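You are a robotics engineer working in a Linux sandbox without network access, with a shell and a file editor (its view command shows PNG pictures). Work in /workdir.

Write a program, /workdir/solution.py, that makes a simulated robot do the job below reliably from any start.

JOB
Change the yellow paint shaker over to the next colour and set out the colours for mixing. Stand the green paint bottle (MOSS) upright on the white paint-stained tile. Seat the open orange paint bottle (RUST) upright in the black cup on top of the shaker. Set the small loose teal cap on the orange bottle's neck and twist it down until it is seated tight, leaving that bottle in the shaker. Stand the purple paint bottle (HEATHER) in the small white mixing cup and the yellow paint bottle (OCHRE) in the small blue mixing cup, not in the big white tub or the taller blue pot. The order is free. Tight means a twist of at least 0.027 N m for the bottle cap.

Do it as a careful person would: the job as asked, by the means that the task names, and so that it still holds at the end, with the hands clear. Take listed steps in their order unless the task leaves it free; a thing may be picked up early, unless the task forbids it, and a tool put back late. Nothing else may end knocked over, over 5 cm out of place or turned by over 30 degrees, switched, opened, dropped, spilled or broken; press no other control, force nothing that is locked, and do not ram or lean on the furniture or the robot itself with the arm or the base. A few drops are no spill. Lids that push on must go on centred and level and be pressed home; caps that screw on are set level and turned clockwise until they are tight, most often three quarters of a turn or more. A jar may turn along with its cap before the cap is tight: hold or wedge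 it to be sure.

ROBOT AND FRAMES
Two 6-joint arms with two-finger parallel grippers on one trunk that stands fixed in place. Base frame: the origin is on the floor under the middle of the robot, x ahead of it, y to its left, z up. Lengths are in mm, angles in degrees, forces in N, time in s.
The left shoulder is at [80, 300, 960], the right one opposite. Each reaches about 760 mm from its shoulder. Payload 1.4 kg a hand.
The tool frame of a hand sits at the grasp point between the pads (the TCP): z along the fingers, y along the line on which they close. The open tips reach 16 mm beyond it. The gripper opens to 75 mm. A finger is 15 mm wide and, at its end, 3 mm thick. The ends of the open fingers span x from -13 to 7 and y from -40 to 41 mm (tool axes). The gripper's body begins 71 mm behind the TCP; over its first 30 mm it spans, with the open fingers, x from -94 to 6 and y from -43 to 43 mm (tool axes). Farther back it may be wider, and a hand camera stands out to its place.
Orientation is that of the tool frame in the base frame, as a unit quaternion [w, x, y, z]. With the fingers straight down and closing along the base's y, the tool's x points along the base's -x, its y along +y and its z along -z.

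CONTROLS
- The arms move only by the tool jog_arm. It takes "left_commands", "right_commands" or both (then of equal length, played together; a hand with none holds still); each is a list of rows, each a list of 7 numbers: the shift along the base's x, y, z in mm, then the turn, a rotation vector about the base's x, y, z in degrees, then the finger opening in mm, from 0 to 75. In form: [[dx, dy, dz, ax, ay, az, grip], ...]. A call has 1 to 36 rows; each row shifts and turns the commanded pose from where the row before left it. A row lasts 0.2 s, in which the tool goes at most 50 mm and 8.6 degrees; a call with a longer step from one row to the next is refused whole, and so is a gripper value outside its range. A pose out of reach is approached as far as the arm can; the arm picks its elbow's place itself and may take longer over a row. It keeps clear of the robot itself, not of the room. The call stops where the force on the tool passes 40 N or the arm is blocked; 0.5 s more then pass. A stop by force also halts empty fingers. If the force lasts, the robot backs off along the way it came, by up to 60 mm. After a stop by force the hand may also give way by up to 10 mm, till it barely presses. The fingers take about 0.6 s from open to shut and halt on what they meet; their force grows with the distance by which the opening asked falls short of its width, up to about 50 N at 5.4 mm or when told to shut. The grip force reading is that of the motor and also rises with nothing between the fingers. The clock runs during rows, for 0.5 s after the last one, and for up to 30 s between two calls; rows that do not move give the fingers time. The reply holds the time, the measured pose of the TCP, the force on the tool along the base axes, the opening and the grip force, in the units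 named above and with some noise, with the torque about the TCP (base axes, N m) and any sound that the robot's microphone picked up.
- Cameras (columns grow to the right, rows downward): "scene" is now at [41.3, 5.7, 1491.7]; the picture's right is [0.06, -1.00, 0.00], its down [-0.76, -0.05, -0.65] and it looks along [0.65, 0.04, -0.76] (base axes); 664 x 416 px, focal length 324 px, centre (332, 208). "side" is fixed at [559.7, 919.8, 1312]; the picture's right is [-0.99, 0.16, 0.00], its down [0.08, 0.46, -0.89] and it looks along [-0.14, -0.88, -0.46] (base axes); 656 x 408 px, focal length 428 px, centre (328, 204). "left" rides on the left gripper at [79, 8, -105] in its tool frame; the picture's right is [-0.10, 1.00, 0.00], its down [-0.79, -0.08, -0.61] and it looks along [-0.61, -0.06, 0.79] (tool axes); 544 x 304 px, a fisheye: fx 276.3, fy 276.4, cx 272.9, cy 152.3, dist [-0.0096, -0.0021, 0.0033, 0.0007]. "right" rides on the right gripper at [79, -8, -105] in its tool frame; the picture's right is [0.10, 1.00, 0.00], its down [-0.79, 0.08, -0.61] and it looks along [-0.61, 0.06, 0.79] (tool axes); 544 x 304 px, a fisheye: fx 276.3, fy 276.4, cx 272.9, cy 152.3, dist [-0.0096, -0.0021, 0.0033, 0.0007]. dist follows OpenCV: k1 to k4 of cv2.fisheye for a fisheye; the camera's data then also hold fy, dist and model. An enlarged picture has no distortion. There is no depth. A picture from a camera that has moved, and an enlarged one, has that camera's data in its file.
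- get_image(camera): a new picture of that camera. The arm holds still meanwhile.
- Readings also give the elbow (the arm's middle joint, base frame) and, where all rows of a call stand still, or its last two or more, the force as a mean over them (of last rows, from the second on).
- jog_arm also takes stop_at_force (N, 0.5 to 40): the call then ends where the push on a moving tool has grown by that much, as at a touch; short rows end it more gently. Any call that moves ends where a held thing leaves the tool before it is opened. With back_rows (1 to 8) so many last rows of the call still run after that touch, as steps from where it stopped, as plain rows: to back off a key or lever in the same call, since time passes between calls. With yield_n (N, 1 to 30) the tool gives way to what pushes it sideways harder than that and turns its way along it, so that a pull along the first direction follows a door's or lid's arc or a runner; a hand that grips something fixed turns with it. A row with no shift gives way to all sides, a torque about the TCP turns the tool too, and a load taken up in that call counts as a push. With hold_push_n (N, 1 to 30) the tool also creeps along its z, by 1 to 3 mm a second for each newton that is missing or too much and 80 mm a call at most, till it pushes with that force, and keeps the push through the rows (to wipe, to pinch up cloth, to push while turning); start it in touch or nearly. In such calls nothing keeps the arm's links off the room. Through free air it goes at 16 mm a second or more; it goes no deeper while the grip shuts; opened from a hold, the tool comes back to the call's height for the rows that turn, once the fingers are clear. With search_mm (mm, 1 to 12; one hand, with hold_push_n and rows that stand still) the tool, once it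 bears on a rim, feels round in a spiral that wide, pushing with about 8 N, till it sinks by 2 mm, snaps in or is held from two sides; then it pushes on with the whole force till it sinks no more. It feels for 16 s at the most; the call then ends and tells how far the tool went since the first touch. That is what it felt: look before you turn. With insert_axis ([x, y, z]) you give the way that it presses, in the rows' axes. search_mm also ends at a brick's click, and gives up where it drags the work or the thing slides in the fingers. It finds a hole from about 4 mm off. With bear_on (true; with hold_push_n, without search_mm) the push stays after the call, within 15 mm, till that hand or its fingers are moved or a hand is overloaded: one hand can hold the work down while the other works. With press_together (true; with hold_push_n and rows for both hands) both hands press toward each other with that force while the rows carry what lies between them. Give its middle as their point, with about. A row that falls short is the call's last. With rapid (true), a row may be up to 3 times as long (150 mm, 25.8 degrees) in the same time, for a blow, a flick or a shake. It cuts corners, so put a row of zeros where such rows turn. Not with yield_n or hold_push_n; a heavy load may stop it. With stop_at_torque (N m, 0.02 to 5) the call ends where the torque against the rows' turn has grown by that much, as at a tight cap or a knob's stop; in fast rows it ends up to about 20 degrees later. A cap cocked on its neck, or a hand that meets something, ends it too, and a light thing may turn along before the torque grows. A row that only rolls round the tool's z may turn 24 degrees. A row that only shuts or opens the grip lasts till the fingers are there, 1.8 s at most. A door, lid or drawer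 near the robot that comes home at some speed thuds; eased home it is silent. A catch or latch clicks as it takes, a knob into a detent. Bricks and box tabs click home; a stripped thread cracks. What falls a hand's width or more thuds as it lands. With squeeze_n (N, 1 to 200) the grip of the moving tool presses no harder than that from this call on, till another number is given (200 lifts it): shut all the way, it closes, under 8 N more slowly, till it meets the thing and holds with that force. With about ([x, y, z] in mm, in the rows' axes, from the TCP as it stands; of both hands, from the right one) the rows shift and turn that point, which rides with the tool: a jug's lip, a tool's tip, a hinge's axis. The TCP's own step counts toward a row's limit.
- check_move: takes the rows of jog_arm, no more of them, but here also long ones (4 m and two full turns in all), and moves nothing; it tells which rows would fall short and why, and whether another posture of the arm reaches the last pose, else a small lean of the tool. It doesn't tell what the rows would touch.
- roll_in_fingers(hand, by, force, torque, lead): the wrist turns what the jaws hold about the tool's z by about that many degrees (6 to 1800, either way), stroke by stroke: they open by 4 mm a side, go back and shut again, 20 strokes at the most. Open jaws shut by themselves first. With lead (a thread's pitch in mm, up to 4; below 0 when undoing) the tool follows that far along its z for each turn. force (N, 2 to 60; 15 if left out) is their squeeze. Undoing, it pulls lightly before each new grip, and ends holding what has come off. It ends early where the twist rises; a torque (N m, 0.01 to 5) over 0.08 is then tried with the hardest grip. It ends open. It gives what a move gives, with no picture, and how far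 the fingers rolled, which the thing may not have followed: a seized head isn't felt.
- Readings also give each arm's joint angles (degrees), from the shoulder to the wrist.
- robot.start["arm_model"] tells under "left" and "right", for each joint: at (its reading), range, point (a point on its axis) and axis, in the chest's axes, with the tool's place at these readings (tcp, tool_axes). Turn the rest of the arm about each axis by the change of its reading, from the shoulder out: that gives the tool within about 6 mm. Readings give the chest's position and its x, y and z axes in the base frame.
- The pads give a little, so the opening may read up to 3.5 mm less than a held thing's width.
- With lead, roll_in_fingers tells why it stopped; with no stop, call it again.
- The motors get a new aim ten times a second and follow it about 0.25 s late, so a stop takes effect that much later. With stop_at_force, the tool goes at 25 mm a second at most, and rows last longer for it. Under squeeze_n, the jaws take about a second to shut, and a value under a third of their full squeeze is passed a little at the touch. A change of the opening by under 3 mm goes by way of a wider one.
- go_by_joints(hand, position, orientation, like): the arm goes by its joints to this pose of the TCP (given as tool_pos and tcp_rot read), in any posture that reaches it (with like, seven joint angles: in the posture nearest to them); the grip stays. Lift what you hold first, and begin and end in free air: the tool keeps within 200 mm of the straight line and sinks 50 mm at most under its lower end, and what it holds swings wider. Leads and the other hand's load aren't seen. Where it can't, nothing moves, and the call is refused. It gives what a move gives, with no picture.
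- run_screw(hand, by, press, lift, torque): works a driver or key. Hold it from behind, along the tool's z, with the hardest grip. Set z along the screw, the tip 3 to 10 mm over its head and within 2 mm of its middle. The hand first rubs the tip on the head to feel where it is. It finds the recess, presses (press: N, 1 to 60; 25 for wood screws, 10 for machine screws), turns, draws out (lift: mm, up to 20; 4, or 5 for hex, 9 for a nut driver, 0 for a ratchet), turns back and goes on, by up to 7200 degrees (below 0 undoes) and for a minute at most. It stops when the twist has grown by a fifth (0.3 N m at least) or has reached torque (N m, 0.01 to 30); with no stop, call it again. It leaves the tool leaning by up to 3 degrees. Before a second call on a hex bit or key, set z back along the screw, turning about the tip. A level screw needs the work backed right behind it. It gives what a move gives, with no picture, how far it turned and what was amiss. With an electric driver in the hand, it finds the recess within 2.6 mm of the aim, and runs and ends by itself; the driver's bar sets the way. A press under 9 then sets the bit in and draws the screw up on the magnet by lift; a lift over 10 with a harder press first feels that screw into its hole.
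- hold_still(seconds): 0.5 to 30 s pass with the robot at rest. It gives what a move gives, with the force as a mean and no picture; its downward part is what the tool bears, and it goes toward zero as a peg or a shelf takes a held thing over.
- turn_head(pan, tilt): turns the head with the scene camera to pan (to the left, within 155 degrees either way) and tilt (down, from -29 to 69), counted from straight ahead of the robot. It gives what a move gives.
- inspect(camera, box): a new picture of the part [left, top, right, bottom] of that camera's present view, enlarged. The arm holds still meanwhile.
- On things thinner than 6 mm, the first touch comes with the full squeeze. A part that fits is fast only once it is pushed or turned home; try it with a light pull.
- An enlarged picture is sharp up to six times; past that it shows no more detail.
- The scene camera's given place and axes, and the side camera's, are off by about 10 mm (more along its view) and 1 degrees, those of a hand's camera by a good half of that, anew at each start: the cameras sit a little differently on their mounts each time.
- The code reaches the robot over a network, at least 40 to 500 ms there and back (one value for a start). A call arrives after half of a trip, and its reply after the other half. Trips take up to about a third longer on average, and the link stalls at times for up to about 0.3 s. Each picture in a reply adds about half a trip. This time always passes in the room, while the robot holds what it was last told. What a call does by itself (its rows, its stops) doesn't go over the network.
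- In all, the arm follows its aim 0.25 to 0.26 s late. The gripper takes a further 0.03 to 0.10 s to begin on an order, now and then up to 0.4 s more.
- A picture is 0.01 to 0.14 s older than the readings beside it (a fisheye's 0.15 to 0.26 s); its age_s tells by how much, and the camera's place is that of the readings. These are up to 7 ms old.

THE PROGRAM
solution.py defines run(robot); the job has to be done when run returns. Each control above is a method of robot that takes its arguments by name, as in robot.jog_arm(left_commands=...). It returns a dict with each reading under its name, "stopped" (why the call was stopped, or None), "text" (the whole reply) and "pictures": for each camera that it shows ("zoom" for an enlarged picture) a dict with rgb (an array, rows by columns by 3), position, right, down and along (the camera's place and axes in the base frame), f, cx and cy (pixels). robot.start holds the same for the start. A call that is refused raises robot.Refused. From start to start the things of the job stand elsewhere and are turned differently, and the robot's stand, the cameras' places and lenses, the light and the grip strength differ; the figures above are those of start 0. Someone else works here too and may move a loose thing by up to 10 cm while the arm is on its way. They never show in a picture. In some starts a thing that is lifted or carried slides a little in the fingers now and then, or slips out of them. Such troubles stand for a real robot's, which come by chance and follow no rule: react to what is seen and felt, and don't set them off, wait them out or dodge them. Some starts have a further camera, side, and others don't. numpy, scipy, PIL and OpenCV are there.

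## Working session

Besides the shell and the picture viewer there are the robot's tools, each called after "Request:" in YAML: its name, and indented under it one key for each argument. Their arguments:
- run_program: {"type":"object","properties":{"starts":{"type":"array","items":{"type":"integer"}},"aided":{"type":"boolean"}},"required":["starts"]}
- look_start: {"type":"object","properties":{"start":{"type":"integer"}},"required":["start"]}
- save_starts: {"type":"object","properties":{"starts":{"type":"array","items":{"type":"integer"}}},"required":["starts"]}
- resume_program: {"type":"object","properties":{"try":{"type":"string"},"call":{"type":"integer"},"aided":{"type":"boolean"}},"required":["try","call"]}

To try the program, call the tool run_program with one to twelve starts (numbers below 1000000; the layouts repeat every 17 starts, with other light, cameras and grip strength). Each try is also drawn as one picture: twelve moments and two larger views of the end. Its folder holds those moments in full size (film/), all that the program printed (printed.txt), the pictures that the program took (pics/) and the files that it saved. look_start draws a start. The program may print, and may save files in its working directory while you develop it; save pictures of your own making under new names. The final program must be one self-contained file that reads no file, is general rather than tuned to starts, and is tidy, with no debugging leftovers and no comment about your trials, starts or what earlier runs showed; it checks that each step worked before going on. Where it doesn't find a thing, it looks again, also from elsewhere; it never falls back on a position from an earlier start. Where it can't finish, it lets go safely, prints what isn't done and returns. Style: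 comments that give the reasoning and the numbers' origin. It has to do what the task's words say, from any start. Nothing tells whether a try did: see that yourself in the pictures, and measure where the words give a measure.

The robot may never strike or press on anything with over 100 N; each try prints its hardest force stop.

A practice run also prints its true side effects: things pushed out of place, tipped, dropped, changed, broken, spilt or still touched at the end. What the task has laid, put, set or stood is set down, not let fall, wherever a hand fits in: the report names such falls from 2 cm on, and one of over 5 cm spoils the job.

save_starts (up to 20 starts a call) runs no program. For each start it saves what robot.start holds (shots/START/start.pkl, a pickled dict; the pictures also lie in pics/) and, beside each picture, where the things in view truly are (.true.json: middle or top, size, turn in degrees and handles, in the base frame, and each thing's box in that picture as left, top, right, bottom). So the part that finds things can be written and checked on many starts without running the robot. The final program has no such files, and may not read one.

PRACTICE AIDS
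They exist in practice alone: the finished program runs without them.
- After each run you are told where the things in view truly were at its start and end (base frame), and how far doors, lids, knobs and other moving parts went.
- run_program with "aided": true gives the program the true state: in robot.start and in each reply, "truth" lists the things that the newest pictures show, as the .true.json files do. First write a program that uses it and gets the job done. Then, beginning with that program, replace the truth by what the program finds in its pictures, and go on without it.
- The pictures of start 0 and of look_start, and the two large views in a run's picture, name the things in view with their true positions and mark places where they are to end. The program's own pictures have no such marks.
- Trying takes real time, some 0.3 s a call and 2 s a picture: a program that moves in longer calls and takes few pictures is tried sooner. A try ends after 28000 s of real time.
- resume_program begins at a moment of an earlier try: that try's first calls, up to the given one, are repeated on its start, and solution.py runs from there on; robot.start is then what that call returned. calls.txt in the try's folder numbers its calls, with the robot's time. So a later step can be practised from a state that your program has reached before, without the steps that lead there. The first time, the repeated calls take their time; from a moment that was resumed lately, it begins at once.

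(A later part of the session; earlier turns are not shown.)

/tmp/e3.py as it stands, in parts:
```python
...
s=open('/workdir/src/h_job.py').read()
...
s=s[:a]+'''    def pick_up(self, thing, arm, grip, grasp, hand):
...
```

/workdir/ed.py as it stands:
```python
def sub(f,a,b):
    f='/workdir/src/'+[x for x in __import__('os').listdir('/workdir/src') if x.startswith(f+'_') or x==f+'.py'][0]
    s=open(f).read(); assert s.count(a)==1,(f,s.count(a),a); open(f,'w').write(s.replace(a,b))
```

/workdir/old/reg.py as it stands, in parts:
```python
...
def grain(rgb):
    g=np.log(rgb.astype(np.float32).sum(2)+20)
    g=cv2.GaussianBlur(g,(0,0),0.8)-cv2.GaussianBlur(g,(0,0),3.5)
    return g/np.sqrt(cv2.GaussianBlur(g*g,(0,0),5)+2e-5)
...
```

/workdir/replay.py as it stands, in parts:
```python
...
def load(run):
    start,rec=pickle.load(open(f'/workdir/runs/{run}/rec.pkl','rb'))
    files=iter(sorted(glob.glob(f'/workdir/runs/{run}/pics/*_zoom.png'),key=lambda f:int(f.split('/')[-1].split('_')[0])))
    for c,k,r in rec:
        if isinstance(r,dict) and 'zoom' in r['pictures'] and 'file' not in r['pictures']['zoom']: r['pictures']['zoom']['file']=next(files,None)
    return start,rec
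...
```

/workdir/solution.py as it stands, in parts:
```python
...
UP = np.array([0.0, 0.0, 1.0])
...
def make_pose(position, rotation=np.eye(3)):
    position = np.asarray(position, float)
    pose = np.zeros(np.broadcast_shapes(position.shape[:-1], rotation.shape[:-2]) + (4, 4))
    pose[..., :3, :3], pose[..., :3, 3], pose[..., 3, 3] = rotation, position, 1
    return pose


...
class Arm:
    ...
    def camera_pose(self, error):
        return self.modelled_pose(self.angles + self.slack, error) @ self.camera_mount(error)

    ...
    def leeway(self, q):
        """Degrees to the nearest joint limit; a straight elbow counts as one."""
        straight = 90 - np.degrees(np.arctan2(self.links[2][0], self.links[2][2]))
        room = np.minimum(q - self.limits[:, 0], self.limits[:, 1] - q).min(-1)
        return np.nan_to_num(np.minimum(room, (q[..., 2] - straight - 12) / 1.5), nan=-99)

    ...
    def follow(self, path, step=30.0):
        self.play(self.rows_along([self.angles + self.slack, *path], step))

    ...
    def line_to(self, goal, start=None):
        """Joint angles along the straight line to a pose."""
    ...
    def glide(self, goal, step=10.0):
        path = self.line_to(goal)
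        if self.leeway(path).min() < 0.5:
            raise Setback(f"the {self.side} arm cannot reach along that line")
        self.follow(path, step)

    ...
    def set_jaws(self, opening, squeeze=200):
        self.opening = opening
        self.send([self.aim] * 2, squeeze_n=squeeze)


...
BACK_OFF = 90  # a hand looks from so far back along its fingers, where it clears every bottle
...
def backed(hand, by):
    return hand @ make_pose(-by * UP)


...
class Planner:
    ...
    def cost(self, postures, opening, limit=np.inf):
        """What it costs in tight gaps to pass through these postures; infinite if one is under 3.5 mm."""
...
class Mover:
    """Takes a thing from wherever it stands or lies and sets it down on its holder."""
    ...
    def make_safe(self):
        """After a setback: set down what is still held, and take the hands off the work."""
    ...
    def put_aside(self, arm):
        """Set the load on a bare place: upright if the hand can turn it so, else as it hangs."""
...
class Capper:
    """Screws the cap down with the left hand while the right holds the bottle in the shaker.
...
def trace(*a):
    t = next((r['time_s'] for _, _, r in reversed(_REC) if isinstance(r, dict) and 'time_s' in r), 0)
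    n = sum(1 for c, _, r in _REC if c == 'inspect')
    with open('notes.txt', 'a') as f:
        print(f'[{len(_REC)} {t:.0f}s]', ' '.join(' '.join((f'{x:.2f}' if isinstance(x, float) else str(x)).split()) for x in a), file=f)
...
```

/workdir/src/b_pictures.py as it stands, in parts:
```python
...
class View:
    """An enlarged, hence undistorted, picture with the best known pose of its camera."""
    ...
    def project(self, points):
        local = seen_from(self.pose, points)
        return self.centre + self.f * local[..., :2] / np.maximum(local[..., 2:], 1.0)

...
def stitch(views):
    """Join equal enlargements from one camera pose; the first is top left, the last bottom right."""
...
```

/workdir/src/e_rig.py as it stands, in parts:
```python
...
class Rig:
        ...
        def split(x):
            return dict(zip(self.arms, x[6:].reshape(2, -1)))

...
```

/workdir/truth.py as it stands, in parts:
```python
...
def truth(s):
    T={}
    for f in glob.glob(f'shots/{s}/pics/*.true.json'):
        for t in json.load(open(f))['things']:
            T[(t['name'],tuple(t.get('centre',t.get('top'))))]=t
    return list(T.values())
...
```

```bash
cd /workdir && cat ed.py && cp -r src old/src_020 && python3 - <<'EOF'
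from ed import sub
sub('a', '''"""Change the paint shaker over to RUST and set the other colours out for mixing.

Units are mm, degrees, N and s. A pose is a 4 x 4 matrix in the base frame.
"""''', '''"""Change the paint shaker over to RUST and set the other colours out for mixing.

The cap fits its neck to about a millimetre, while the robot's readings are off by a centimetre
and several degrees. So the program first calibrates the head camera and both arms against the
bench's wood grain. It finds each thing by fitting its shape to the pictures, and checks it with
the hand's camera on the way in. After every step it surveys the bench again and decides from
what it sees, not from what it meant to do, which step is next. That also mends what has slipped
or has been moved by someone else.

Units are mm, degrees, N and s. A pose is a 4 x 4 matrix in the base frame.
"""''')
sub('a', '''def turned_about(pose, point, vector):''', '''def backed(hand, by):
    """A hand's pose, drawn back along its fingers."""
    return hand @ make_pose(-by * UP)


def turned_about(pose, point, vector):''')
sub('g', '''def backed(hand, by):
    return hand @ make_pose(-by * UP)


''', '')
sub('g', '''JAW_ROOM, JAW_SLIT = 15, 5  # how much wider than a thing the jaws stand to come and go, and inside a cup
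''', '')
sub('f', '''# A way to hold a thing: the point of its axis at this height lies so deep between the
# fingertips, where the thing is so wide. A tip is 13 mm wide, so at a depth of 6.5 its
# corners reach 9 mm beyond that point: just short of a bottle's shoulder or of the bench.
# The jaws come with so much room. The less secure grips, for tight places, have a cost.
Grip = namedtuple("Grip", "height depth width room cost", defaults=[15, 0])
''', '''# How much wider than a thing the jaws stand to come and go: in the open, and inside a cup,
# whose 45 mm mouth has to take the 25 mm bottle and both fingers.
JAW_ROOM, JAW_SLIT = 15, 5

# A way to hold a thing: the point of its axis at `height` lies at `depth` between the
# fingertips, where the thing has this `width`; the jaws come wider by `room`. A tip is 13 mm
# wide, so at a depth of 6.5 its corners reach 9 mm beyond that point: just short of a bottle's
# shoulder or of the bench. The less secure grips, meant for tight places, have a `cost`.
Grip = namedtuple("Grip", "height depth width room cost", defaults=[JAW_ROOM, 0])
''')
sub('d', '''    def settle(self, goal,''', '''    def draw_back(self, start, by):
        """From a pose at or near the present one, back off along the fingers as far as the arm can."""
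        path = self.line_to(backed(start, by), start)
        path = path[np.minimum.accumulate(self.leeway(path)) > 0.5]
        if len(path):
            self.follow(path, 11)

    def settle(self, goal,''')
sub('h', '''        path = arm.line_to(backed(hand, BACK_OFF), hand)
        path = path[np.minimum.accumulate(arm.leeway(path)) > 0.5]
        if len(path):
            arm.follow(path, 12)
''', '''        arm.draw_back(hand, BACK_OFF)
''')
sub('h', '''"""Open the jaws and draw back along the fingers, as far as the arm can."""''', '''"""Open the jaws and draw back. The load stays at `pose`; without one it has to be sought anew."""''')
sub('h', '''        for arm in (left, right):
            arm.set_jaws(self.HOLD.width + 12 if arm is right else arm.opening)
            arm.glide(backed(arm.pose, self.BACK_OFF), 10)
''', '''        left.draw_back(left.pose, self.BACK_OFF)
        right.set_jaws(self.HOLD_OPENING)
        right.draw_back(right.pose, self.BACK_OFF)
''')
sub('h', '''self.HOLD_PITCH, yaw), self.HOLD.width + 12)''', '''self.HOLD_PITCH, yaw), self.HOLD_OPENING)''')
sub('h', '''    TWIST_OPENING = 24.0  # between strokes; any wider, a tip would touch the other hand
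''', '''    HOLD_OPENING = 37.0  # 6 mm to either side of the bottle
    TWIST_OPENING = 24.0  # between strokes; any wider, a tip would touch the other hand
''')
sub('h', '''        self.mover, self.capper = Mover(scene), Capper(scene)
''', '''        self.mover, self.capper = Mover(scene), Capper(scene)
        self.survey = None
''')
sub('h', '''            except Setback as setback:
                print(f"Setback while''', '''            except Exception as setback:  # even a fit that breaks down must not leave a load in the air
                print(f"Setback while''')
sub('h', '''    except Setback as setback:
        print(f"Cannot go on: {setback}.")
''', '''    except Exception as setback:
        print(f"Cannot go on: {setback}.")
        job.mover.make_safe()
''')
sub('h', '''            with suppress(Setback):
                if arm.load is not None and arm.gap > 5:
                    self.put_aside(arm)
            with suppress(Setback):''', '''            with suppress(Exception):
                if arm.load is not None and arm.gap > 5:
                    self.put_aside(arm)
            with suppress(Setback):''')
sub('e', '''            view.pose = arm.camera_pose(arm.error)
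        else:
            trace("reg failed", arm.side)
''', '''            view.pose = arm.camera_pose(arm.error)
''')
sub('h', '''trace("SETBACK", setback)''', '''trace("SETBACK", setback if isinstance(setback, Setback) else "UNEXPECTED " + _tb.format_exc())''')
EOF
cat > final.sh <<'EOF'
#!/bin/bash
# final build: no recorder, no trace lines
cd /workdir; cat src/[a-h]_*.py | grep -v '^ *trace(.*)$' > solution.py
python3 -m py_compile solution.py && echo compiled
grep -n 'trace\|pickle\|open(' solution.py
awk 'length > 120 {print FILENAME": "FNR": "length}' solution.py
wc -l solution.py
EOF
chmod +x final.sh; ./final.sh; python3 -m pyflakes solution.py; python3 -m pycodestyle --max-line-length=120 solution.py | head; cat t_job.py
```

```text
def sub(f,a,b):
    f='/workdir/src/'+[x for x in __import__('os').listdir('/workdir/src') if x.startswith(f+'_') or x==f+'.py'][0]
    s=open(f).read(); assert s.count(a)==1,(f,s.count(a),a); open(f,'w').write(s.replace(a,b))
compiled
1928 solution.py
import replay,sys,os,time,numpy as np
S=replay.module(); os.chdir('/tmp')
for s in sys.argv[1:]:
    t=time.time()
    try: S.run(replay.Replay(s,int(os.environ.get('STOP',10**9))))
    except replay.Done: pass
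    print('cpu',time.time()-t,'MB',__import__('resource').getrusage(0).ru_maxrss/1000)
python3.13: No module named pyflakes
python3.13: No module named pycodestyle
```

```bash
cd /workdir && cat > lint.py <<'EOF'
import ast, re, collections, builtins
src=open('solution.py').read(); t=ast.parse(src)
loads=collections.Counter()
for n in ast.walk(t):
    if isinstance(n,ast.Name) and isinstance(n.ctx,ast.Load): loads[n.id]+=1
    if isinstance(n,ast.Attribute) and isinstance(n.ctx,ast.Load): loads[n.attr]+=1
defs=set()
for n in ast.walk(t):
    if isinstance(n,(ast.Import,ast.ImportFrom)):
        for a in n.names:
            nm=a.asname or a.name; defs.add(nm)
            if not loads[nm]: print('unused import',nm)
    if isinstance(n,(ast.FunctionDef,ast.ClassDef)):
        defs.add(n.name)
        if not loads[n.name] and not n.name.startswith('__'): print('unused def',n.name,n.lineno)
    if isinstance(n,ast.Name) and isinstance(n.ctx,ast.Store):
        defs.add(n.id)
        if not loads[n.id] and n.id!='_': print('unused name',n.id,n.lineno)
    if isinstance(n,ast.Attribute) and isinstance(n.ctx,ast.Store) and not loads[n.attr]: print('unused attr',n.attr,n.lineno)
    if isinstance(n,ast.arg): defs.add(n.arg)
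    if isinstance(n,ast.ExceptHandler) and n.name: defs.add(n.name)
for f in ast.walk(t):
    if isinstance(f,ast.FunctionDef):
        st={n.id for n in ast.walk(f) if isinstance(n,ast.Name) and isinstance(n.ctx,ast.Store)}|{a.arg for a in f.args.args}
        ld={n.id for n in ast.walk(f) if isinstance(n,ast.Name) and isinstance(n.ctx,ast.Load)}
        for x in st-ld-{'_','self'}: print('unused local',f.name,x)
for n in ast.walk(t):
    if isinstance(n,ast.Name) and isinstance(n.ctx,ast.Load) and n.id not in defs and not hasattr(builtins,n.id): print('undefined',n.id,n.lineno)
EOF
python3 lint.py; grep -n -i 'trial\|start [0-9]\|earlier\|\brun\b\|runs\|tried\|practice\|truth' solution.py; cp solution.py old/final_021.py
```

```text
unused def run 1920
unused def hit 188
unused attr force 802
unused local hides eye
unused local face eye
335:    The nodes run from the middle of the foot, up the outside, to the axis again.
1382:    """A cost that grows from 0 to 3 as ample room runs out."""
1920:def run(robot):
```

Request:
run_program:
  starts: [45,46,47,48,49,50,51,52]

```text
start 45: the program ran to its end; ended at 570 s after 295 calls; force stops 0; side effects: none; picture: runs/021_start45/film.png
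truly, at the start (base frame, mm): paint bottle middle [520.0, 200.0, 900.0], turned -90.0 degrees; palette tile middle [483.0, 455.0, 803.0], turned -32.0 degrees; paint bottle middle [514.0, 319.0, 834.0], turned -161.0 degrees; paint shaker cup top [520.0, 200.0, 866.0], turned -90.0 degrees; paint bottle middle [480.0, -350.0, 834.0], turned -90.0 degrees; mixing cup middle [491.0, -278.0, 821.0], turned 112.0 degrees; paint bottle middle [480.0, -210.0, 834.0], turned -90.0 degrees; mixing cup middle [689.0, -130.0, 821.0], turned -59.0 degrees; bottle cap middle [480.0, -350.0, 863.0], turned -90.0 degrees; bottle cap middle [480.0, -210.0, 863.0], turned -90.0 degrees; bottle cap middle [460.0, 300.0, 811.0], turned -90.0 degrees; bottle cap middle [520.0, 200.0, 929.0], turned -90.0 degrees; top bench drawer unit drawer middle [643.0, -80.0, 623.0], slid to 0.0 (shut 0.0, open 475.0); shaker cup middle [520.0, 200.0, 865.0], slid to -0.0 (shut 0.0, open 4.0); paint shaker middle [520.0, 200.0, 828.0], turned -90.0 degrees
truly, at the end (base frame, mm): paint bottle middle [481.0, 454.0, 841.0], turned -61.0 degrees; palette tile middle [483.0, 455.0, 803.0], turned -32.0 degrees; paint bottle middle [518.0, 202.0, 900.0], turned -171.0 degrees; paint shaker cup top [520.0, 200.0, 866.0], turned -90.0 degrees; paint bottle middle [488.0, -278.0, 838.0], turned -80.0 degrees; mixing cup middle [491.0, -278.0, 821.0], turned 112.0 degrees; paint bottle middle [687.0, -131.0, 838.0], turned -81.0 degrees; mixing cup middle [689.0, -130.0, 821.0], turned -58.0 degrees; bottle cap middle [481.0, 454.0, 870.0], turned -61.0 degrees
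truly, parts that move: top bench drawer unit drawer slides from 0 (shut) to 475 (open) mm: 0 at the start, 0 to 0 on the way, 0 at the end; shaker cup slides from 0 (shut) to 4 (open) mm: -0 at the start, -0 to -0 on the way, -0 at the end; second bench drawer unit drawer slides from 0 (shut) to 475 (open) mm: 0 at the start, 0 to 0 on the way, 0 at the end
The cap turned by 361 degrees and then held against 0.08 N m.
The job is done.

start 46: the program ran to its end; ended at 581 s after 297 calls; force stops 0; side effects: none; picture: runs/021_start46/film.png
truly, at the start (base frame, mm): paint bottle middle [520.0, 200.0, 900.0], turned -90.0 degrees; palette tile middle [501.0, 427.0, 803.0], turned 67.0 degrees; paint bottle middle [511.0, 282.0, 834.0], turned 50.0 degrees; paint shaker cup top [520.0, 200.0, 866.0], turned -90.0 degrees; paint bottle middle [480.0, -350.0, 834.0], turned -90.0 degrees; mixing cup middle [673.0, -385.0, 821.0], turned -107.0 degrees; paint bottle middle [480.0, -210.0, 834.0], turned -90.0 degrees; mixing cup middle [663.0, -184.0, 821.0], turned 48.0 degrees; bottle cap middle [460.0, 300.0, 811.0], turned -90.0 degrees; bottle cap middle [480.0, -350.0, 863.0], turned -90.0 degrees; bottle cap middle [480.0, -210.0, 863.0], turned -90.0 degrees; shaker cup middle [520.0, 200.0, 865.0], slid to -0.0 (shut 0.0, open 4.0); bottle cap middle [520.0, 200.0, 929.0], turned -90.0 degrees; paint shaker middle [520.0, 200.0, 828.0], turned -90.0 degrees; left-hand brick wing wall middle [695.0, 426.0, 806.0], turned -87.0 degrees; flat paintbrush middle [755.0, 260.0, 806.0], turned 86.0 degrees
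truly, at the end (base frame, mm): paint bottle middle [501.0, 427.0, 841.0], turned -63.0 degrees; palette tile middle [501.0, 427.0, 803.0], turned 67.0 degrees; paint bottle middle [518.0, 202.0, 900.0], turned 100.0 degrees; paint shaker cup top [520.0, 200.0, 866.0], turned -90.0 degrees; paint bottle middle [671.0, -385.0, 838.0], turned -89.0 degrees; mixing cup middle [673.0, -385.0, 821.0], turned -107.0 degrees; paint bottle middle [662.0, -185.0, 838.0], turned -90.0 degrees; mixing cup middle [663.0, -184.0, 821.0], turned 48.0 degrees; bottle cap middle [501.0, 427.0, 870.0], turned -63.0 degrees
truly, parts that move: shaker cup slides from 0 (shut) to 4 (open) mm: -0 at the start, -0 to 0.1 on the way, -0 at the end; second bench drawer unit drawer slides from 0 (shut) to 475 (open) mm: 0 at the start, 0 to 0 on the way, 0 at the end
The cap turned by 369 degrees and then held against 0.08 N m.
The job is done.

start 47: the program ran to its end; ended at 488 s after 294 calls; force stops 0; side effects: none; picture: runs/021_start47/film.png
truly, at the start (base frame, mm): paint bottle middle [520.0, 150.0, 900.0], turned -90.0 degrees; palette tile middle [460.0, 437.0, 803.0], turned 108.0 degrees; paint bottle middle [528.0, 284.0, 834.0], turned -140.0 degrees; paint shaker cup top [520.0, 150.0, 866.0], turned -90.0 degrees; paint bottle middle [480.0, -400.0, 834.0], turned -90.0 degrees; mixing cup middle [630.0, -341.0, 821.0], turned -100.0 degrees; paint bottle middle [480.0, -260.0, 834.0], turned -90.0 degrees; mixing cup middle [557.0, -265.0, 821.0], turned 148.0 degrees; bottle cap middle [480.0, -260.0, 863.0], turned -90.0 degrees; bottle cap middle [480.0, -400.0, 863.0], turned -90.0 degrees; bottle cap middle [460.0, 250.0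, 811.0], turned -90.0 degrees; bottle cap middle [520.0, 150.0, 929.0], turned -90.0 degrees; shaker cup middle [520.0, 150.0, 865.0], slid to -0.0 (shut 0.0, open 4.0)
truly, at the end (base frame, mm): paint bottle middle [459.0, 437.0, 841.0], turned -53.0 degrees; palette tile middle [460.0, 437.0, 803.0], turned 108.0 degrees; paint bottle middle [518.0, 153.0, 900.0], turned -160.0 degrees; paint shaker cup top [520.0, 150.0, 866.0], turned -90.0 degrees; paint bottle middle [628.0, -340.0, 838.0], turned -80.0 degrees; mixing cup middle [628.0, -341.0, 821.0], turned -100.0 degrees; paint bottle middle [553.0, -265.0, 838.0], turned -90.0 degrees; mixing cup middle [557.0, -265.0, 821.0], turned 148.0 degrees; bottle cap middle [459.0, 437.0, 870.0], turned -53.0 degrees
truly, parts that move: shaker cup slides from 0 (shut) to 4 (open) mm: -0 at the start, -0 to 0.2 on the way, -0 at the end; second bench drawer unit drawer slides from 0 (shut) to 475 (open) mm: 0 at the start, 0 to 0 on the way, 0 at the end
The cap turned by 359 degrees and then held against 0.08 N m.
The job is done.

start 48: the program ran to its end; ended at 490 s after 336 calls; force stops 0; side effects: none; picture: runs/021_start48/film.png
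truly, at the start (base frame, mm): paint bottle middle [520.0, 150.0, 900.0], turned -90.0 degrees; palette tile middle [517.0, 366.0, 803.0], turned 120.0 degrees; paint bottle middle [569.0, 254.0, 834.0], turned 133.0 degrees; paint shaker cup top [520.0, 150.0, 866.0], turned -90.0 degrees; paint bottle middle [480.0, -400.0, 834.0], turned -90.0 degrees; mixing cup middle [591.0, -466.0, 821.0], turned -94.0 degrees; paint bottle middle [480.0, -260.0, 834.0], turned -90.0 degrees; mixing cup middle [564.0, -138.0, 821.0], turned 95.0 degrees; bottle cap middle [460.0, 250.0, 811.0], turned -90.0 degrees; bottle cap middle [520.0, 150.0, 929.0], turned -90.0 degrees; shaker cup middle [520.0, 150.0, 865.0], slid to -0.0 (shut 0.0, open 4.0); bottle cap middle [480.0, -260.0, 863.0], turned -90.0 degrees; paint shaker middle [520.0, 150.0, 828.0], turned -90.0 degrees; bottle cap middle [480.0, -400.0, 863.0], turned -90.0 degrees
truly, at the end (base frame, mm): paint bottle middle [515.0, 366.0, 841.0], turned -59.0 degrees; palette tile middle [517.0, 366.0, 803.0], turned 121.0 degrees; paint bottle middle [517.0, 151.0, 900.0], turned 123.0 degrees; paint shaker cup top [520.0, 150.0, 866.0], turned -90.0 degrees; paint bottle middle [591.0, -466.0, 838.0], turned -90.0 degrees; mixing cup middle [591.0, -466.0, 821.0], turned -94.0 degrees; paint bottle middle [564.0, -138.0, 838.0], turned -81.0 degrees; mixing cup middle [564.0, -138.0, 821.0], turned 95.0 degrees
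truly, parts that move: shaker cup slides from 0 (shut) to 4 (open) mm: -0 at the start, -0 to 0.2 on the way, -0 at the end; second bench drawer unit drawer slides from 0 (shut) to 475 (open) mm: 0 at the start, 0 to 0 on the way, 0 at the end
The cap turned by 363 degrees and then held against 0.08 N m.
The job is done.

start 49: the program ran to its end; ended at 505 s after 304 calls; force stops 0; side effects: none; picture: runs/021_start49/film.png
truly, at the start (base frame, mm): paint bottle middle [470.0, 200.0, 900.0], turned -90.0 degrees; palette tile middle [351.0, 414.0, 803.0], turned -67.0 degrees; paint bottle middle [527.0, 376.0, 834.0], turned -165.0 degrees; paint shaker cup top [470.0, 200.0, 866.0], turned -90.0 degrees; paint bottle middle [430.0, -350.0, 834.0], turned -90.0 degrees; mixing cup middle [641.0, -333.0, 821.0], turned -58.0 degrees; paint bottle middle [430.0, -210.0, 834.0], turned -90.0 degrees; mixing cup middle [451.0, -84.0, 821.0], turned -11.0 degrees; bottle cap middle [430.0, -350.0, 863.0], turned -90.0 degrees; bottle cap middle [430.0, -210.0, 863.0], turned -90.0 degrees; bottle cap middle [410.0, 300.0, 811.0], turned -90.0 degrees; bottle cap middle [470.0, 200.0, 929.0], turned -90.0 degrees; shaker cup middle [470.0, 200.0, 865.0], slid to -0.0 (shut 0.0, open 4.0); paint shaker middle [470.0, 200.0, 828.0], turned -90.0 degrees; craft stick middle [810.0, -300.0, 801.0], turned -2.0 degrees; craft stick middle [814.0, -323.0, 801.0], turned 2.0 degrees
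truly, at the end (base frame, mm): paint bottle middle [350.0, 413.0, 841.0], turned -47.0 degrees; palette tile middle [351.0, 414.0, 803.0], turned -67.0 degrees; paint bottle middle [469.0, 201.0, 900.0], turned 176.0 degrees; paint shaker cup top [470.0, 200.0, 866.0], turned -90.0 degrees; paint bottle middle [639.0, -333.0, 838.0], turned -90.0 degrees; mixing cup middle [641.0, -333.0, 821.0], turned -58.0 degrees; paint bottle middle [450.0, -85.0, 838.0], turned -80.0 degrees; mixing cup middle [451.0, -84.0, 821.0], turned -11.0 degrees; bottle cap middle [350.0, 413.0, 870.0], turned -47.0 degrees
truly, parts that move: shaker cup slides from 0 (shut) to 4 (open) mm: -0 at the start, -0 to 0.1 on the way, -0 at the end; second bench drawer unit drawer slides from 0 (shut) to 475 (open) mm: 0 at the start, 0 to 0 on the way, 0 at the end
The cap turned by 361 degrees and then held against 0.08 N m.
The job is done.

start 50: the program ran to its end; ended at 491 s after 283 calls; force stops 0; side effects: none; picture: runs/021_start50/film.png
truly, at the start (base frame, mm): paint bottle middle [470.0, 200.0, 900.0], turned -90.0 degrees; palette tile middle [421.0, 466.0, 803.0], turned -148.0 degrees; paint bottle middle [526.0, 318.0, 834.0], turned 21.0 degrees; paint shaker cup top [470.0, 200.0, 866.0], turned -90.0 degrees; paint bottle middle [430.0, -350.0, 834.0], turned -90.0 degrees; mixing cup middle [503.0, -343.0, 821.0], turned 69.0 degrees; paint bottle middle [430.0, -210.0, 834.0], turned -90.0 degrees; mixing cup middle [587.0, -293.0, 821.0], turned 20.0 degrees; bottle cap middle [430.0, -350.0, 863.0], turned -90.0 degrees; bottle cap middle [430.0, -210.0, 863.0], turned -90.0 degrees; bottle cap middle [410.0, 300.0, 811.0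], turned -90.0 degrees; bottle cap middle [470.0, 200.0, 929.0], turned -90.0 degrees; shaker cup middle [470.0, 200.0, 865.0], slid to -0.0 (shut 0.0, open 4.0); paint shaker middle [470.0, 200.0, 828.0], turned -90.0 degrees; craft stick middle [810.0, -300.0, 801.0], turned -2.0 degrees; craft stick middle [814.0, -323.0, 801.0], turned 2.0 degrees
truly, at the end (base frame, mm): paint bottle middle [420.0, 465.0, 841.0], turned -49.0 degrees; palette tile middle [421.0, 466.0, 803.0], turned -148.0 degrees; paint bottle middle [469.0, 200.0, 900.0], turned 11.0 degrees; paint shaker cup top [470.0, 200.0, 866.0], turned -90.0 degrees; paint bottle middle [501.0, -343.0, 838.0], turned -90.0 degrees; mixing cup middle [503.0, -343.0, 821.0], turned 69.0 degrees; paint bottle middle [585.0, -294.0, 838.0], turned -102.0 degrees; mixing cup middle [586.0, -294.0, 821.0], turned 18.0 degrees; bottle cap middle [420.0, 465.0, 870.0], turned -49.0 degrees
truly, parts that move: shaker cup slides from 0 (shut) to 4 (open) mm: -0 at the start, -0 to 0.1 on the way, -0 at the end; second bench drawer unit drawer slides from 0 (shut) to 475 (open) mm: 0 at the start, 0 to 0 on the way, 0 at the end
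The cap turned by 370 degrees and then held against 0.08 N m.
The job is done.

start 51: the program ran to its end; ended at 499 s after 338 calls; force stops 0; side effects: none; picture: runs/021_start51/film.png
truly, at the start (base frame, mm): paint bottle middle [520.0, 150.0, 900.0], turned -90.0 degrees; palette tile middle [538.0, 426.0, 803.0], turned -11.0 degrees; paint bottle middle [512.0, 240.0, 834.0], turned -106.0 degrees; paint shaker cup top [520.0, 150.0, 866.0], turned -90.0 degrees; paint bottle middle [480.0, -400.0, 834.0], turned -90.0 degrees; mixing cup middle [633.0, -426.0, 821.0], turned 66.0 degrees; paint bottle middle [480.0, -260.0, 834.0], turned -90.0 degrees; mixing cup middle [648.0, -121.0, 821.0], turned 20.0 degrees; bottle cap middle [480.0, -260.0, 863.0], turned -90.0 degrees; bottle cap middle [480.0, -400.0, 863.0], turned -90.0 degrees; bottle cap middle [460.0, 250.0, 811.0], turned -90.0 degrees; bottle cap middle [520.0, 150.0, 929.0], turned -90.0 degrees; shaker cup middle [520.0, 150.0, 865.0], slid to -0.0 (shut 0.0, open 4.0); paint shaker middle [520.0, 150.0, 828.0], turned -90.0 degrees
truly, at the end (base frame, mm): paint bottle middle [536.0, 425.0, 841.0], turned -49.0 degrees; palette tile middle [538.0, 426.0, 803.0], turned -11.0 degrees; paint bottle middle [517.0, 152.0, 900.0], turned -115.0 degrees; paint shaker cup top [520.0, 150.0, 866.0], turned -90.0 degrees; paint bottle middle [631.0, -427.0, 838.0], turned -90.0 degrees; mixing cup middle [633.0, -426.0, 821.0], turned 66.0 degrees; paint bottle middle [648.0, -122.0, 838.0], turned -69.0 degrees; mixing cup middle [648.0, -121.0, 821.0], turned 20.0 degrees
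truly, parts that move: shaker cup slides from 0 (shut) to 4 (open) mm: -0 at the start, -0 to 0.1 on the way, -0 at the end; second bench drawer unit drawer slides from 0 (shut) to 475 (open) mm: 0 at the start, 0 to 0 on the way, 0 at the end
The cap turned by 364 degrees and then held against 0.08 N m.
The job is done.

start 52: the program ran to its end; ended at 476 s after 277 calls; force stops 0; side effects: none; picture: runs/021_start52/film.png
truly, at the start (base frame, mm): paint bottle middle [520.0, 150.0, 900.0], turned -90.0 degrees; palette tile middle [436.0, 447.0, 803.0], turned 161.0 degrees; paint bottle middle [539.0, 321.0, 834.0], turned -29.0 degrees; paint shaker cup top [520.0, 150.0, 866.0], turned -90.0 degrees; paint bottle middle [480.0, -400.0, 834.0], turned -90.0 degrees; mixing cup middle [563.0, -339.0, 821.0], turned 23.0 degrees; paint bottle middle [480.0, -260.0, 834.0], turned -90.0 degrees; mixing cup middle [517.0, -118.0, 821.0], turned 35.0 degrees; bottle cap middle [480.0, -260.0, 863.0], turned -90.0 degrees; bottle cap middle [480.0, -400.0, 863.0], turned -90.0 degrees; bottle cap middle [460.0, 250.0, 811.0], turned -90.0 degrees; bottle cap middle [520.0, 150.0, 929.0], turned -90.0 degrees; shaker cup middle [520.0, 150.0, 865.0], slid to -0.0 (shut 0.0, open 4.0)
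truly, at the end (base frame, mm): paint bottle middle [434.0, 446.0, 841.0], turned -48.0 degrees; palette tile middle [436.0, 447.0, 803.0], turned 161.0 degrees; paint bottle middle [518.0, 151.0, 900.0], turned -48.0 degrees; paint shaker cup top [520.0, 150.0, 866.0], turned -90.0 degrees; paint bottle middle [562.0, -338.0, 838.0], turned -80.0 degrees; mixing cup middle [563.0, -339.0, 821.0], turned 23.0 degrees; paint bottle middle [514.0, -119.0, 838.0], turned -81.0 degrees; mixing cup middle [517.0, -118.0, 821.0], turned 35.0 degrees; bottle cap middle [434.0, 446.0, 870.0], turned -48.0 degrees
truly, parts that move: shaker cup slides from 0 (shut) to 4 (open) mm: -0 at the start, -0 to 0.1 on the way, -0 at the end; second bench drawer unit drawer slides from 0 (shut) to 475 (open) mm: 0 at the start, 0 to 0 on the way, 0 at the end
The cap turned by 360 degrees and then held against 0.08 N m.
The job is done.
```

View /workdir/runs/021_start48/film.png

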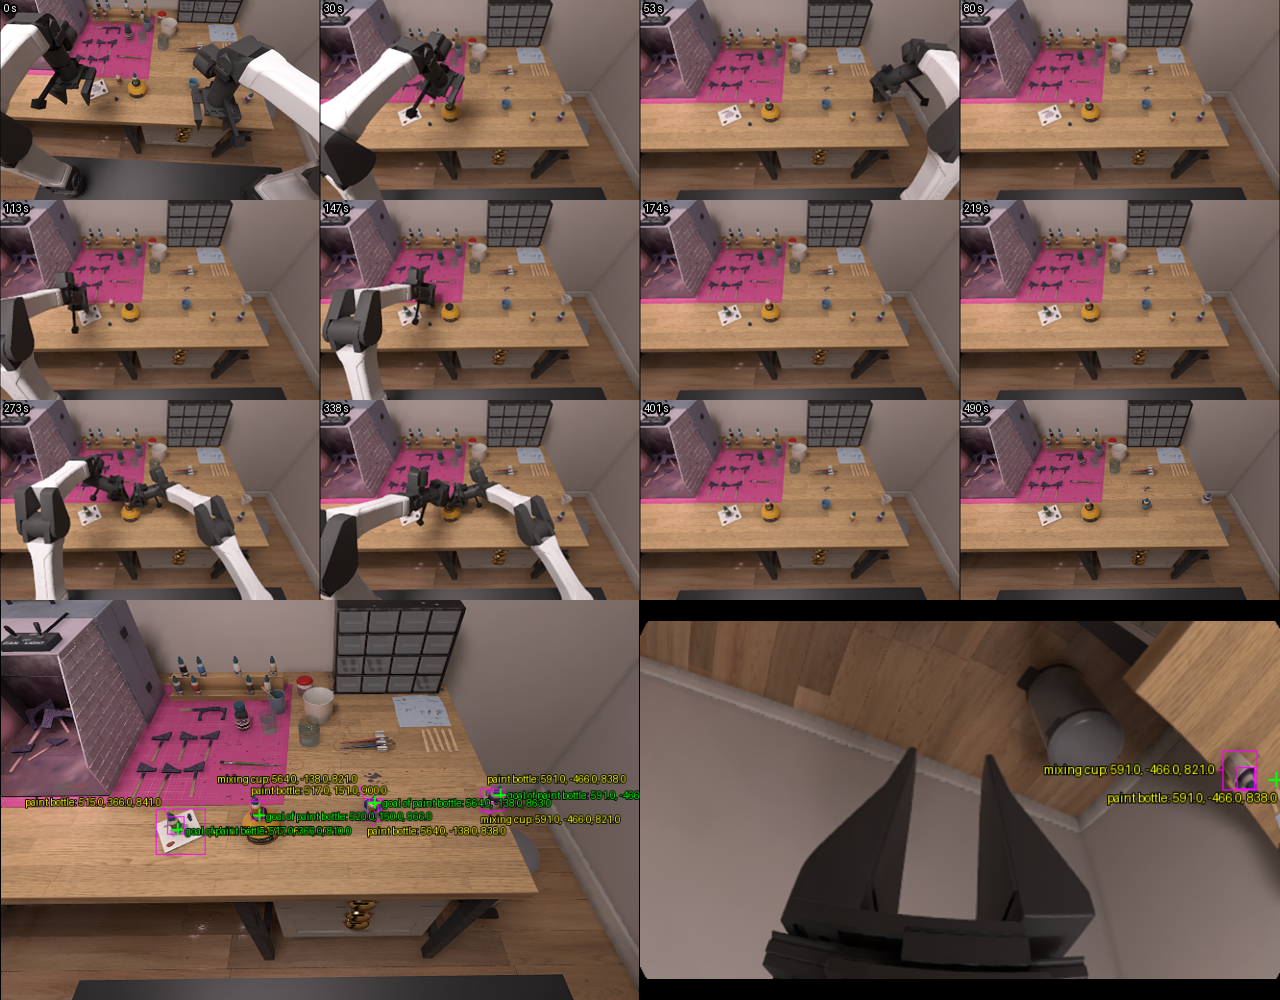

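```bash
cd /workdir && ls runs/021_start48 runs/021_start48/film && ls runs/021_start48/pics | tail -30 | tr '\n' ' '; tail -5 runs/021_start48/calls.txt | cut -c1-200; cat pic.py; grep -n "\.hit(\|\.force\b" src/*.py *.py | head
```

```text
runs/021_start48:
calls.txt
film
film.png
pics
printed.txt
solution.py

runs/021_start48/film:
00_0s.png
01_30s.png
02_53s.png
03_80s.png
04_113s.png
05_147s.png
06_174s.png
07_219s.png
08_273s.png
09_338s.png
10_401s.png
11_490s.png
351_zoom.json 351_zoom.png 355_zoom.json 355_zoom.png 356_zoom.json 356_zoom.png 365_zoom.json 365_zoom.png 366_zoom.json 366_zoom.png 367_zoom.json 367_zoom.png 368_zoom.json 368_zoom.png 369_zoom.json 369_zoom.png 370_zoom.json 370_zoom.png 371_zoom.json 371_zoom.png 372_zoom.json 372_zoom.png 373_zoom.json 373_zoom.png 374_zoom.json 374_zoom.png 375_zoom.json 375_zoom.png 376_zoom.json 376_zoom.png 332 489.9 s inspect
333 490.0 s inspect
334 490.1 s inspect
335 490.2 s inspect
336 490.2 s inspect
import sys,replay,mont,cv2
run=sys.argv[1]; cols=int(sys.argv[2]); sc=float(sys.argv[3]); st,rec=replay.load(run); ims=[]
for a in sys.argv[4:]:
    lo,*hi=map(int,a.split('-'))
    for i in range(lo,(hi[0] if hi else lo)+1):
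        if i>len(rec): break
        c,k,r=rec[i-1]
        if c=='inspect':
            im=cv2.imread(r['pictures']['zoom']['file']); s=416/im.shape[0]; im=cv2.resize(im,None,fx=min(s,664/im.shape[1]),fy=min(s,664/im.shape[1]),interpolation=cv2.INTER_AREA); im=(255*(im/255)**0.75).astype('uint8'); cv2.putText(im,f"{i} {k['camera']}",(5,22),0,0.8,(0,255,0),2); ims.append(im)
mont.mont(ims,'/workdir/v/a.png',cols,sc); print(len(ims))
src/d_arm.py:162:        self.force = np.array(reply[self.side + "_force"])
solution.py:802:        self.force = np.array(reply[self.side + "_force"])
```

```bash
cd /workdir && cat runs/021_start48/pics/376_zoom.json; echo; cat > ends.py <<'EOF'
"""ends.py PATTERN: close-ups of the end state of final-build runs -> v/a.png"""
import sys, glob, json, cv2, numpy as np, importlib.util
spec=importlib.util.spec_from_file_location('S','/workdir/old/final_021.py'); S=importlib.util.module_from_spec(spec); spec.loader.exec_module(S)
rows=[]
for d in sorted(sum((glob.glob('/workdir/runs/'+p) for p in sys.argv[1:]),[])):
    fs=sorted(glob.glob(d+'/pics/*_zoom.json'),key=lambda f:int(f.split('/')[-1].split('_')[0]))
    J=[json.load(open(f)) for f in fs]
    def view(i):
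        j=J[i]; p=dict(j); p['rgb']=cv2.imread(fs[i][:-4]+'png')[...,::-1].copy()
        for a,b in (('f','focal_px'),('f','fx'),('position','position_mm'),('along','forward')):
            if a not in p and b in p: p[a]=p[b]
        return S.View(p,'x')
    print(d, list(J[-1])); break
EOF
python3 ends.py '021_*'
```

```text
{"position": [40.8, 0.1, 1490.7], "right": [0.0016, -1.0, 0.0], "down": [-0.7652, -0.0012, -0.6438], "along": [0.6438, 0.001, -0.7652], "f": 1339.5, "cx": -416.0, "cy": -96.0, "age_s": 0.027}
/workdir/runs/021_start45 ['position', 'right', 'down', 'along', 'f', 'cx', 'cy', 'age_s']
```

```bash
cd /workdir && ls shots | tr '\n' ' '; ls shots/11 shots/11/pics; python3 -c "
import json,glob
for s in (11,14):
  d=json.load(open(glob.glob(f'shots/{s}/pics/*scene.true.json')[0])); t=d['things'] if isinstance(d,dict) else d
  print([(x['name'],x.get('centre') or x.get('top')) for x in t][:10])"; cat truth.py | head -30
```

```text
0 1 10 11 12 13 14 15 16 17 18 19 2 3 4 5 6 7 8 9 shots/11:
pics
start.pkl

shots/11/pics:
000_left.json
000_left.png
000_left.true.json
000_right.json
000_right.png
000_right.true.json
000_scene.json
000_scene.png
000_scene.true.json
000_side.json
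000_side.png
000_side.true.json
[('paint bottle', [520.0, 200.0, 900.0]), ('palette tile', [483.0, 455.0, 803.0]), ('paint bottle', [514.0, 319.0, 834.0]), ('paint shaker cup', [520.0, 200.0, 866.0]), ('paint bottle', [480.0, -350.0, 834.0]), ('mixing cup', [491.0, -278.0, 821.0]), ('paint bottle', [480.0, -210.0, 834.0]), ('mixing cup', [689.0, -130.0, 821.0]), ('bottle cap', [480.0, -350.0, 863.0]), ('bottle cap', [480.0, -210.0, 863.0])]
[('paint bottle', [520.0, 150.0, 900.0]), ('palette tile', [517.0, 366.0, 803.0]), ('paint bottle', [569.0, 254.0, 834.0]), ('paint shaker cup', [520.0, 150.0, 866.0]), ('paint bottle', [480.0, -400.0, 834.0]), ('mixing cup', [591.0, -466.0, 821.0]), ('paint bottle', [480.0, -260.0, 834.0]), ('mixing cup', [564.0, -138.0, 821.0]), ('bottle cap', [480.0, -260.0, 863.0]), ('bottle cap', [460.0, 250.0, 811.0])]
import json,glob,pickle
def truth(s):
    T={}
    for f in glob.glob(f'shots/{s}/pics/*.true.json'):
        for t in json.load(open(f))['things']:
            T[(t['name'],tuple(t.get('centre',t.get('top'))))]=t
    return list(T.values())
if __name__=='__main__':
  for s in range(20):
    d=pickle.load(open(f'shots/{s}/start.pkl','rb'))
    print(s,d['left_tool_pos'],d['right_tool_pos'],d['head pan, tilt'],d['chest position'],d['chest axes'][0], list(d['pictures']))
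    for t in sorted(truth(s),key=lambda t:t['name']):
        if t['name']=='bottle cap' and t['centre'][2]>830: continue
        if t['name'] in('shaker cup','paint shaker cup'): continue
        print('    ',t['name'],t.get('centre',t.get('top')),t.get('size'),t.get('yaw'))
```

```bash
cd /workdir && cat > ends.py <<'EOF'
"""ends.py PATTERN: close-ups of the end state of final-build runs -> v/a.png"""
import sys, glob, json, cv2, numpy as np, importlib.util
from truth import truth
spec=importlib.util.spec_from_file_location('S','/workdir/old/final_021.py'); S=importlib.util.module_from_spec(spec); spec.loader.exec_module(S)
cols=[]; W=160
for d in sorted(sum((glob.glob('/workdir/runs/'+p) for p in sys.argv[1:]),[])):
    s=int(d.split('start')[-1])
    fs=sorted(glob.glob(d+'/pics/*_zoom.json'),key=lambda f:int(f.split('/')[-1].split('_')[0]))
    J=[json.load(open(f)) for f in fs]
    def view(i):
        return S.View({**J[i],'rgb':cv2.imread(fs[i][:-4]+'png')},'x')
    k=len(J)-1
    while abs(J[k-1]['f']-J[-1]['f'])<1 and J[k-1]['position'][2]>1400 and len(J)-k<12: k-=1
    v=S.stitch([view(i) for i in range(k,len(J))])
    T=truth(s%17); g=lambda n:[np.array(t.get('centre',t.get('top'))) for t in T if t['name']==n]
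    pts=[g('palette tile')[0]+[0,0,25],g('paint shaker cup')[0]+[0,0,15]]+[p+[0,0,15] for p in sorted(g('mixing cup'),key=lambda p:p[1])]
    ims=[cv2.resize(cv2.getRectSubPix(v.rgb,(130,130),tuple(map(float,v.project(p)))),(W,W),interpolation=cv2.INTER_CUBIC) for p in pts]
    # the cap's close-up: the last square picture from the left half of the bench
    for i in range(k-1,0,-1):
        if J[i]['position'][2]<1300 and J[i]['position'][1]>60:
            im=cv2.imread(fs[i][:-4]+'png')
            if abs(im.shape[0]-im.shape[1])<3: ims.append(cv2.resize(im,(W,W),interpolation=cv2.INTER_AREA)); break
    while len(ims)<5: ims.append(0*ims[0])
    col=(255*(np.vstack(ims[:5])/255)**0.8).astype('uint8'); cv2.putText(col,str(s),(3,18),0,0.6,(0,255,0),2); cols.append(col)
cv2.imwrite('/workdir/v/a.png',np.hstack(cols))
EOF
python3 ends.py '021_*'
```

```text
(no output)
```

View /workdir/v/a.png

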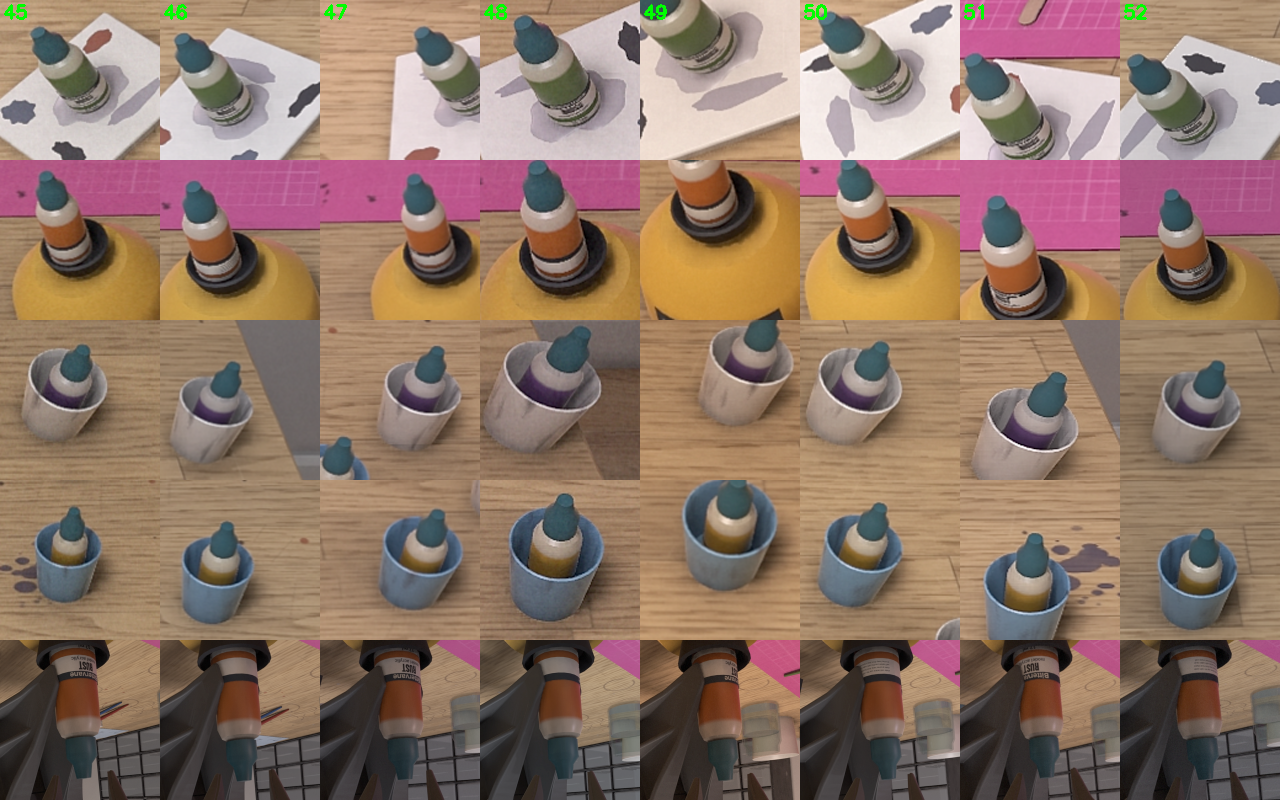

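```bash
cd /workdir && cat > t_torque.py <<'EOF'
import sys,glob,replay,numpy as np
np.set_printoptions(suppress=True,precision=3,linewidth=200)
for d in sorted(glob.glob('runs/'+sys.argv[1])):
    st,rec=replay.load(d.split('/')[-1]); print(d)
    idx=[i for i,(c,k,r) in enumerate(rec) if 'stop_at_torque' in k]
    for i in idx[-4:]:
        c,k,r=rec[i]; p=rec[i-1][2]
        print('  ',i,'Tz',p['left_ft_torque'][2],r['left_ft_torque'][2],'right',p['right_ft_torque'][2],r['right_ft_torque'][2],'|',(r['stopped'] or '')[:150])
    if len(sys.argv)>2:
        for c,k,r in rec[idx[-1]:idx[-1]+8]:
            if c=='inspect':
                t=r['truth']; t=t['things'] if isinstance(t,dict) else t
                print([x for x in t if 'cap' in x['name'] or 'bottle' in x['name']]); break
EOF
python3 t_torque.py '020_start4[0-2]' x
```

```text
runs/020_start40
   186 Tz -0.01 0.02 right -0.03 -0.01 | 
   191 Tz 0.02 0.08 right -0.02 0.04 | 
   196 Tz 0.03 -0.02 right -0.02 0.07 | stopped in row 9 (left hand): the torque grew by the amount asked; the commanded pose is now the measured one
   201 Tz -0.03 0.03 right -0.01 0.07 | stopped in row 3 (left hand): the torque grew by the amount asked; the commanded pose is now the measured one
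[{'name': 'paint bottle', 'centre': [406.0, 390.0, 841.0], 'size': [25.0, 25.0, 69.0], 'yaw': -54.0, 'tilt': 0, 'foot_top_z': [807.0, 876.0]}, {'name': 'paint bottle', 'centre': [518.0, 152.0, 901.0], 'size': [25.0, 25.0, 69.0], 'yaw': 8.0, 'tilt': 1, 'foot_top_z': [866.0, 935.0]}, {'name': 'paint bottle', 'centre': [480.0, -400.0, 834.0], 'size': [25.0, 25.0, 69.0], 'yaw': -90.0, 'tilt': 0, 'foot_top_z': [800.0, 869.0]}, {'name': 'paint bottle', 'centre': [480.0, -260.0, 834.0], 'size': [25.0, 25.0, 69.0], 'yaw': -90.0, 'tilt': 0, 'foot_top_z': [800.0, 869.0]}, {'name': 'bottle cap', 'centre': [517.0, 152.0, 929.0], 'size': [18.0, 18.0, 22.0], 'yaw': -88.0, 'tilt': 1, 'foot_top_z': [917.0, 940.0]}, {'name': 'bottle cap', 'centre': [406.0, 390.0, 870.0], 'size': [18.0, 18.0, 22.0], 'yaw': -54.0, 'tilt': 0, 'foot_top_z': [858.0, 881.0]}]
runs/020_start41
   214 Tz -0.04 0.04 right 0.03 0.04 | 
   218 Tz -0.04 0.12 right -0.05 -0.04 | 
   222 Tz -0.08 -0.04 right 0.0 0.05 | stopped in row 7 (left hand): the torque grew by the amount asked; the commanded pose is now the measured one
   229 Tz 0.01 -0.05 right -0.05 0.09 | stopped in row 3 (left hand): the torque grew by the amount asked; the commanded pose is now the measured one
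[{'name': 'paint bottle', 'centre': [532.0, 407.0, 841.0], 'size': [25.0, 25.0, 69.0], 'yaw': -62.0, 'tilt': 0, 'foot_top_z': [807.0, 876.0]}, {'name': 'paint bottle', 'centre': [517.0, 151.0, 900.0], 'size': [25.0, 25.0, 69.0], 'yaw': -157.0, 'tilt': 0, 'foot_top_z': [866.0, 935.0]}, {'name': 'paint bottle', 'centre': [480.0, -400.0, 834.0], 'size': [25.0, 25.0, 69.0], 'yaw': -90.0, 'tilt': 0, 'foot_top_z': [800.0, 869.0]}, {'name': 'paint bottle', 'centre': [480.0, -260.0, 834.0], 'size': [25.0, 25.0, 69.0], 'yaw': -90.0, 'tilt': 0, 'foot_top_z': [800.0, 869.0]}, {'name': 'bottle cap', 'centre': [517.0, 151.0, 929.0], 'size': [18.0, 18.0, 22.0], 'yaw': -102.0, 'tilt': 0, 'foot_top_z': [917.0, 940.0]}, {'name': 'bottle cap', 'centre': [532.0, 407.0, 870.0], 'size': [18.0, 18.0, 22.0], 'yaw': -62.0, 'tilt': 0, 'foot_top_z': [858.0, 881.0]}]
runs/020_start42
   194 Tz 0.03 0.07 right -0.02 0.05 | 
   200 Tz 0.01 0.06 right 0.02 0.01 | 
   206 Tz 0.03 0.07 right -0.04 0.05 | stopped in row 7 (left hand): the torque grew by the amount asked; the commanded pose is now the measured one
   211 Tz -0.03 0.06 right -0.03 -0.07 | stopped in row 3 (left hand): the torque grew by the amount asked; the commanded pose is now the measured one
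[{'name': 'paint bottle', 'centre': [437.0, 414.0, 841.0], 'size': [25.0, 25.0, 69.0], 'yaw': -49.0, 'tilt': 0, 'foot_top_z': [807.0, 876.0]}, {'name': 'paint bottle', 'centre': [519.0, 152.0, 900.0], 'size': [25.0, 25.0, 69.0], 'yaw': -139.0, 'tilt': 0, 'foot_top_z': [866.0, 935.0]}, {'name': 'paint bottle', 'centre': [480.0, -400.0, 834.0], 'size': [25.0, 25.0, 69.0], 'yaw': -90.0, 'tilt': 0, 'foot_top_z': [800.0, 869.0]}, {'name': 'paint bottle', 'centre': [480.0, -260.0, 834.0], 'size': [25.0, 25.0, 69.0], 'yaw': -90.0, 'tilt': 0, 'foot_top_z': [800.0, 869.0]}, {'name': 'bottle cap', 'centre': [519.0, 152.0, 929.0], 'size': [18.0, 18.0, 22.0], 'yaw': -99.0, 'tilt': 0, 'foot_top_z': [917.0, 940.0]}, {'name': 'bottle cap', 'centre': [437.0, 414.0, 870.0], 'size': [18.0, 18.0, 22.0], 'yaw': -49.0, 'tilt': 0, 'foot_top_z': [858.0, 881.0]}]
```

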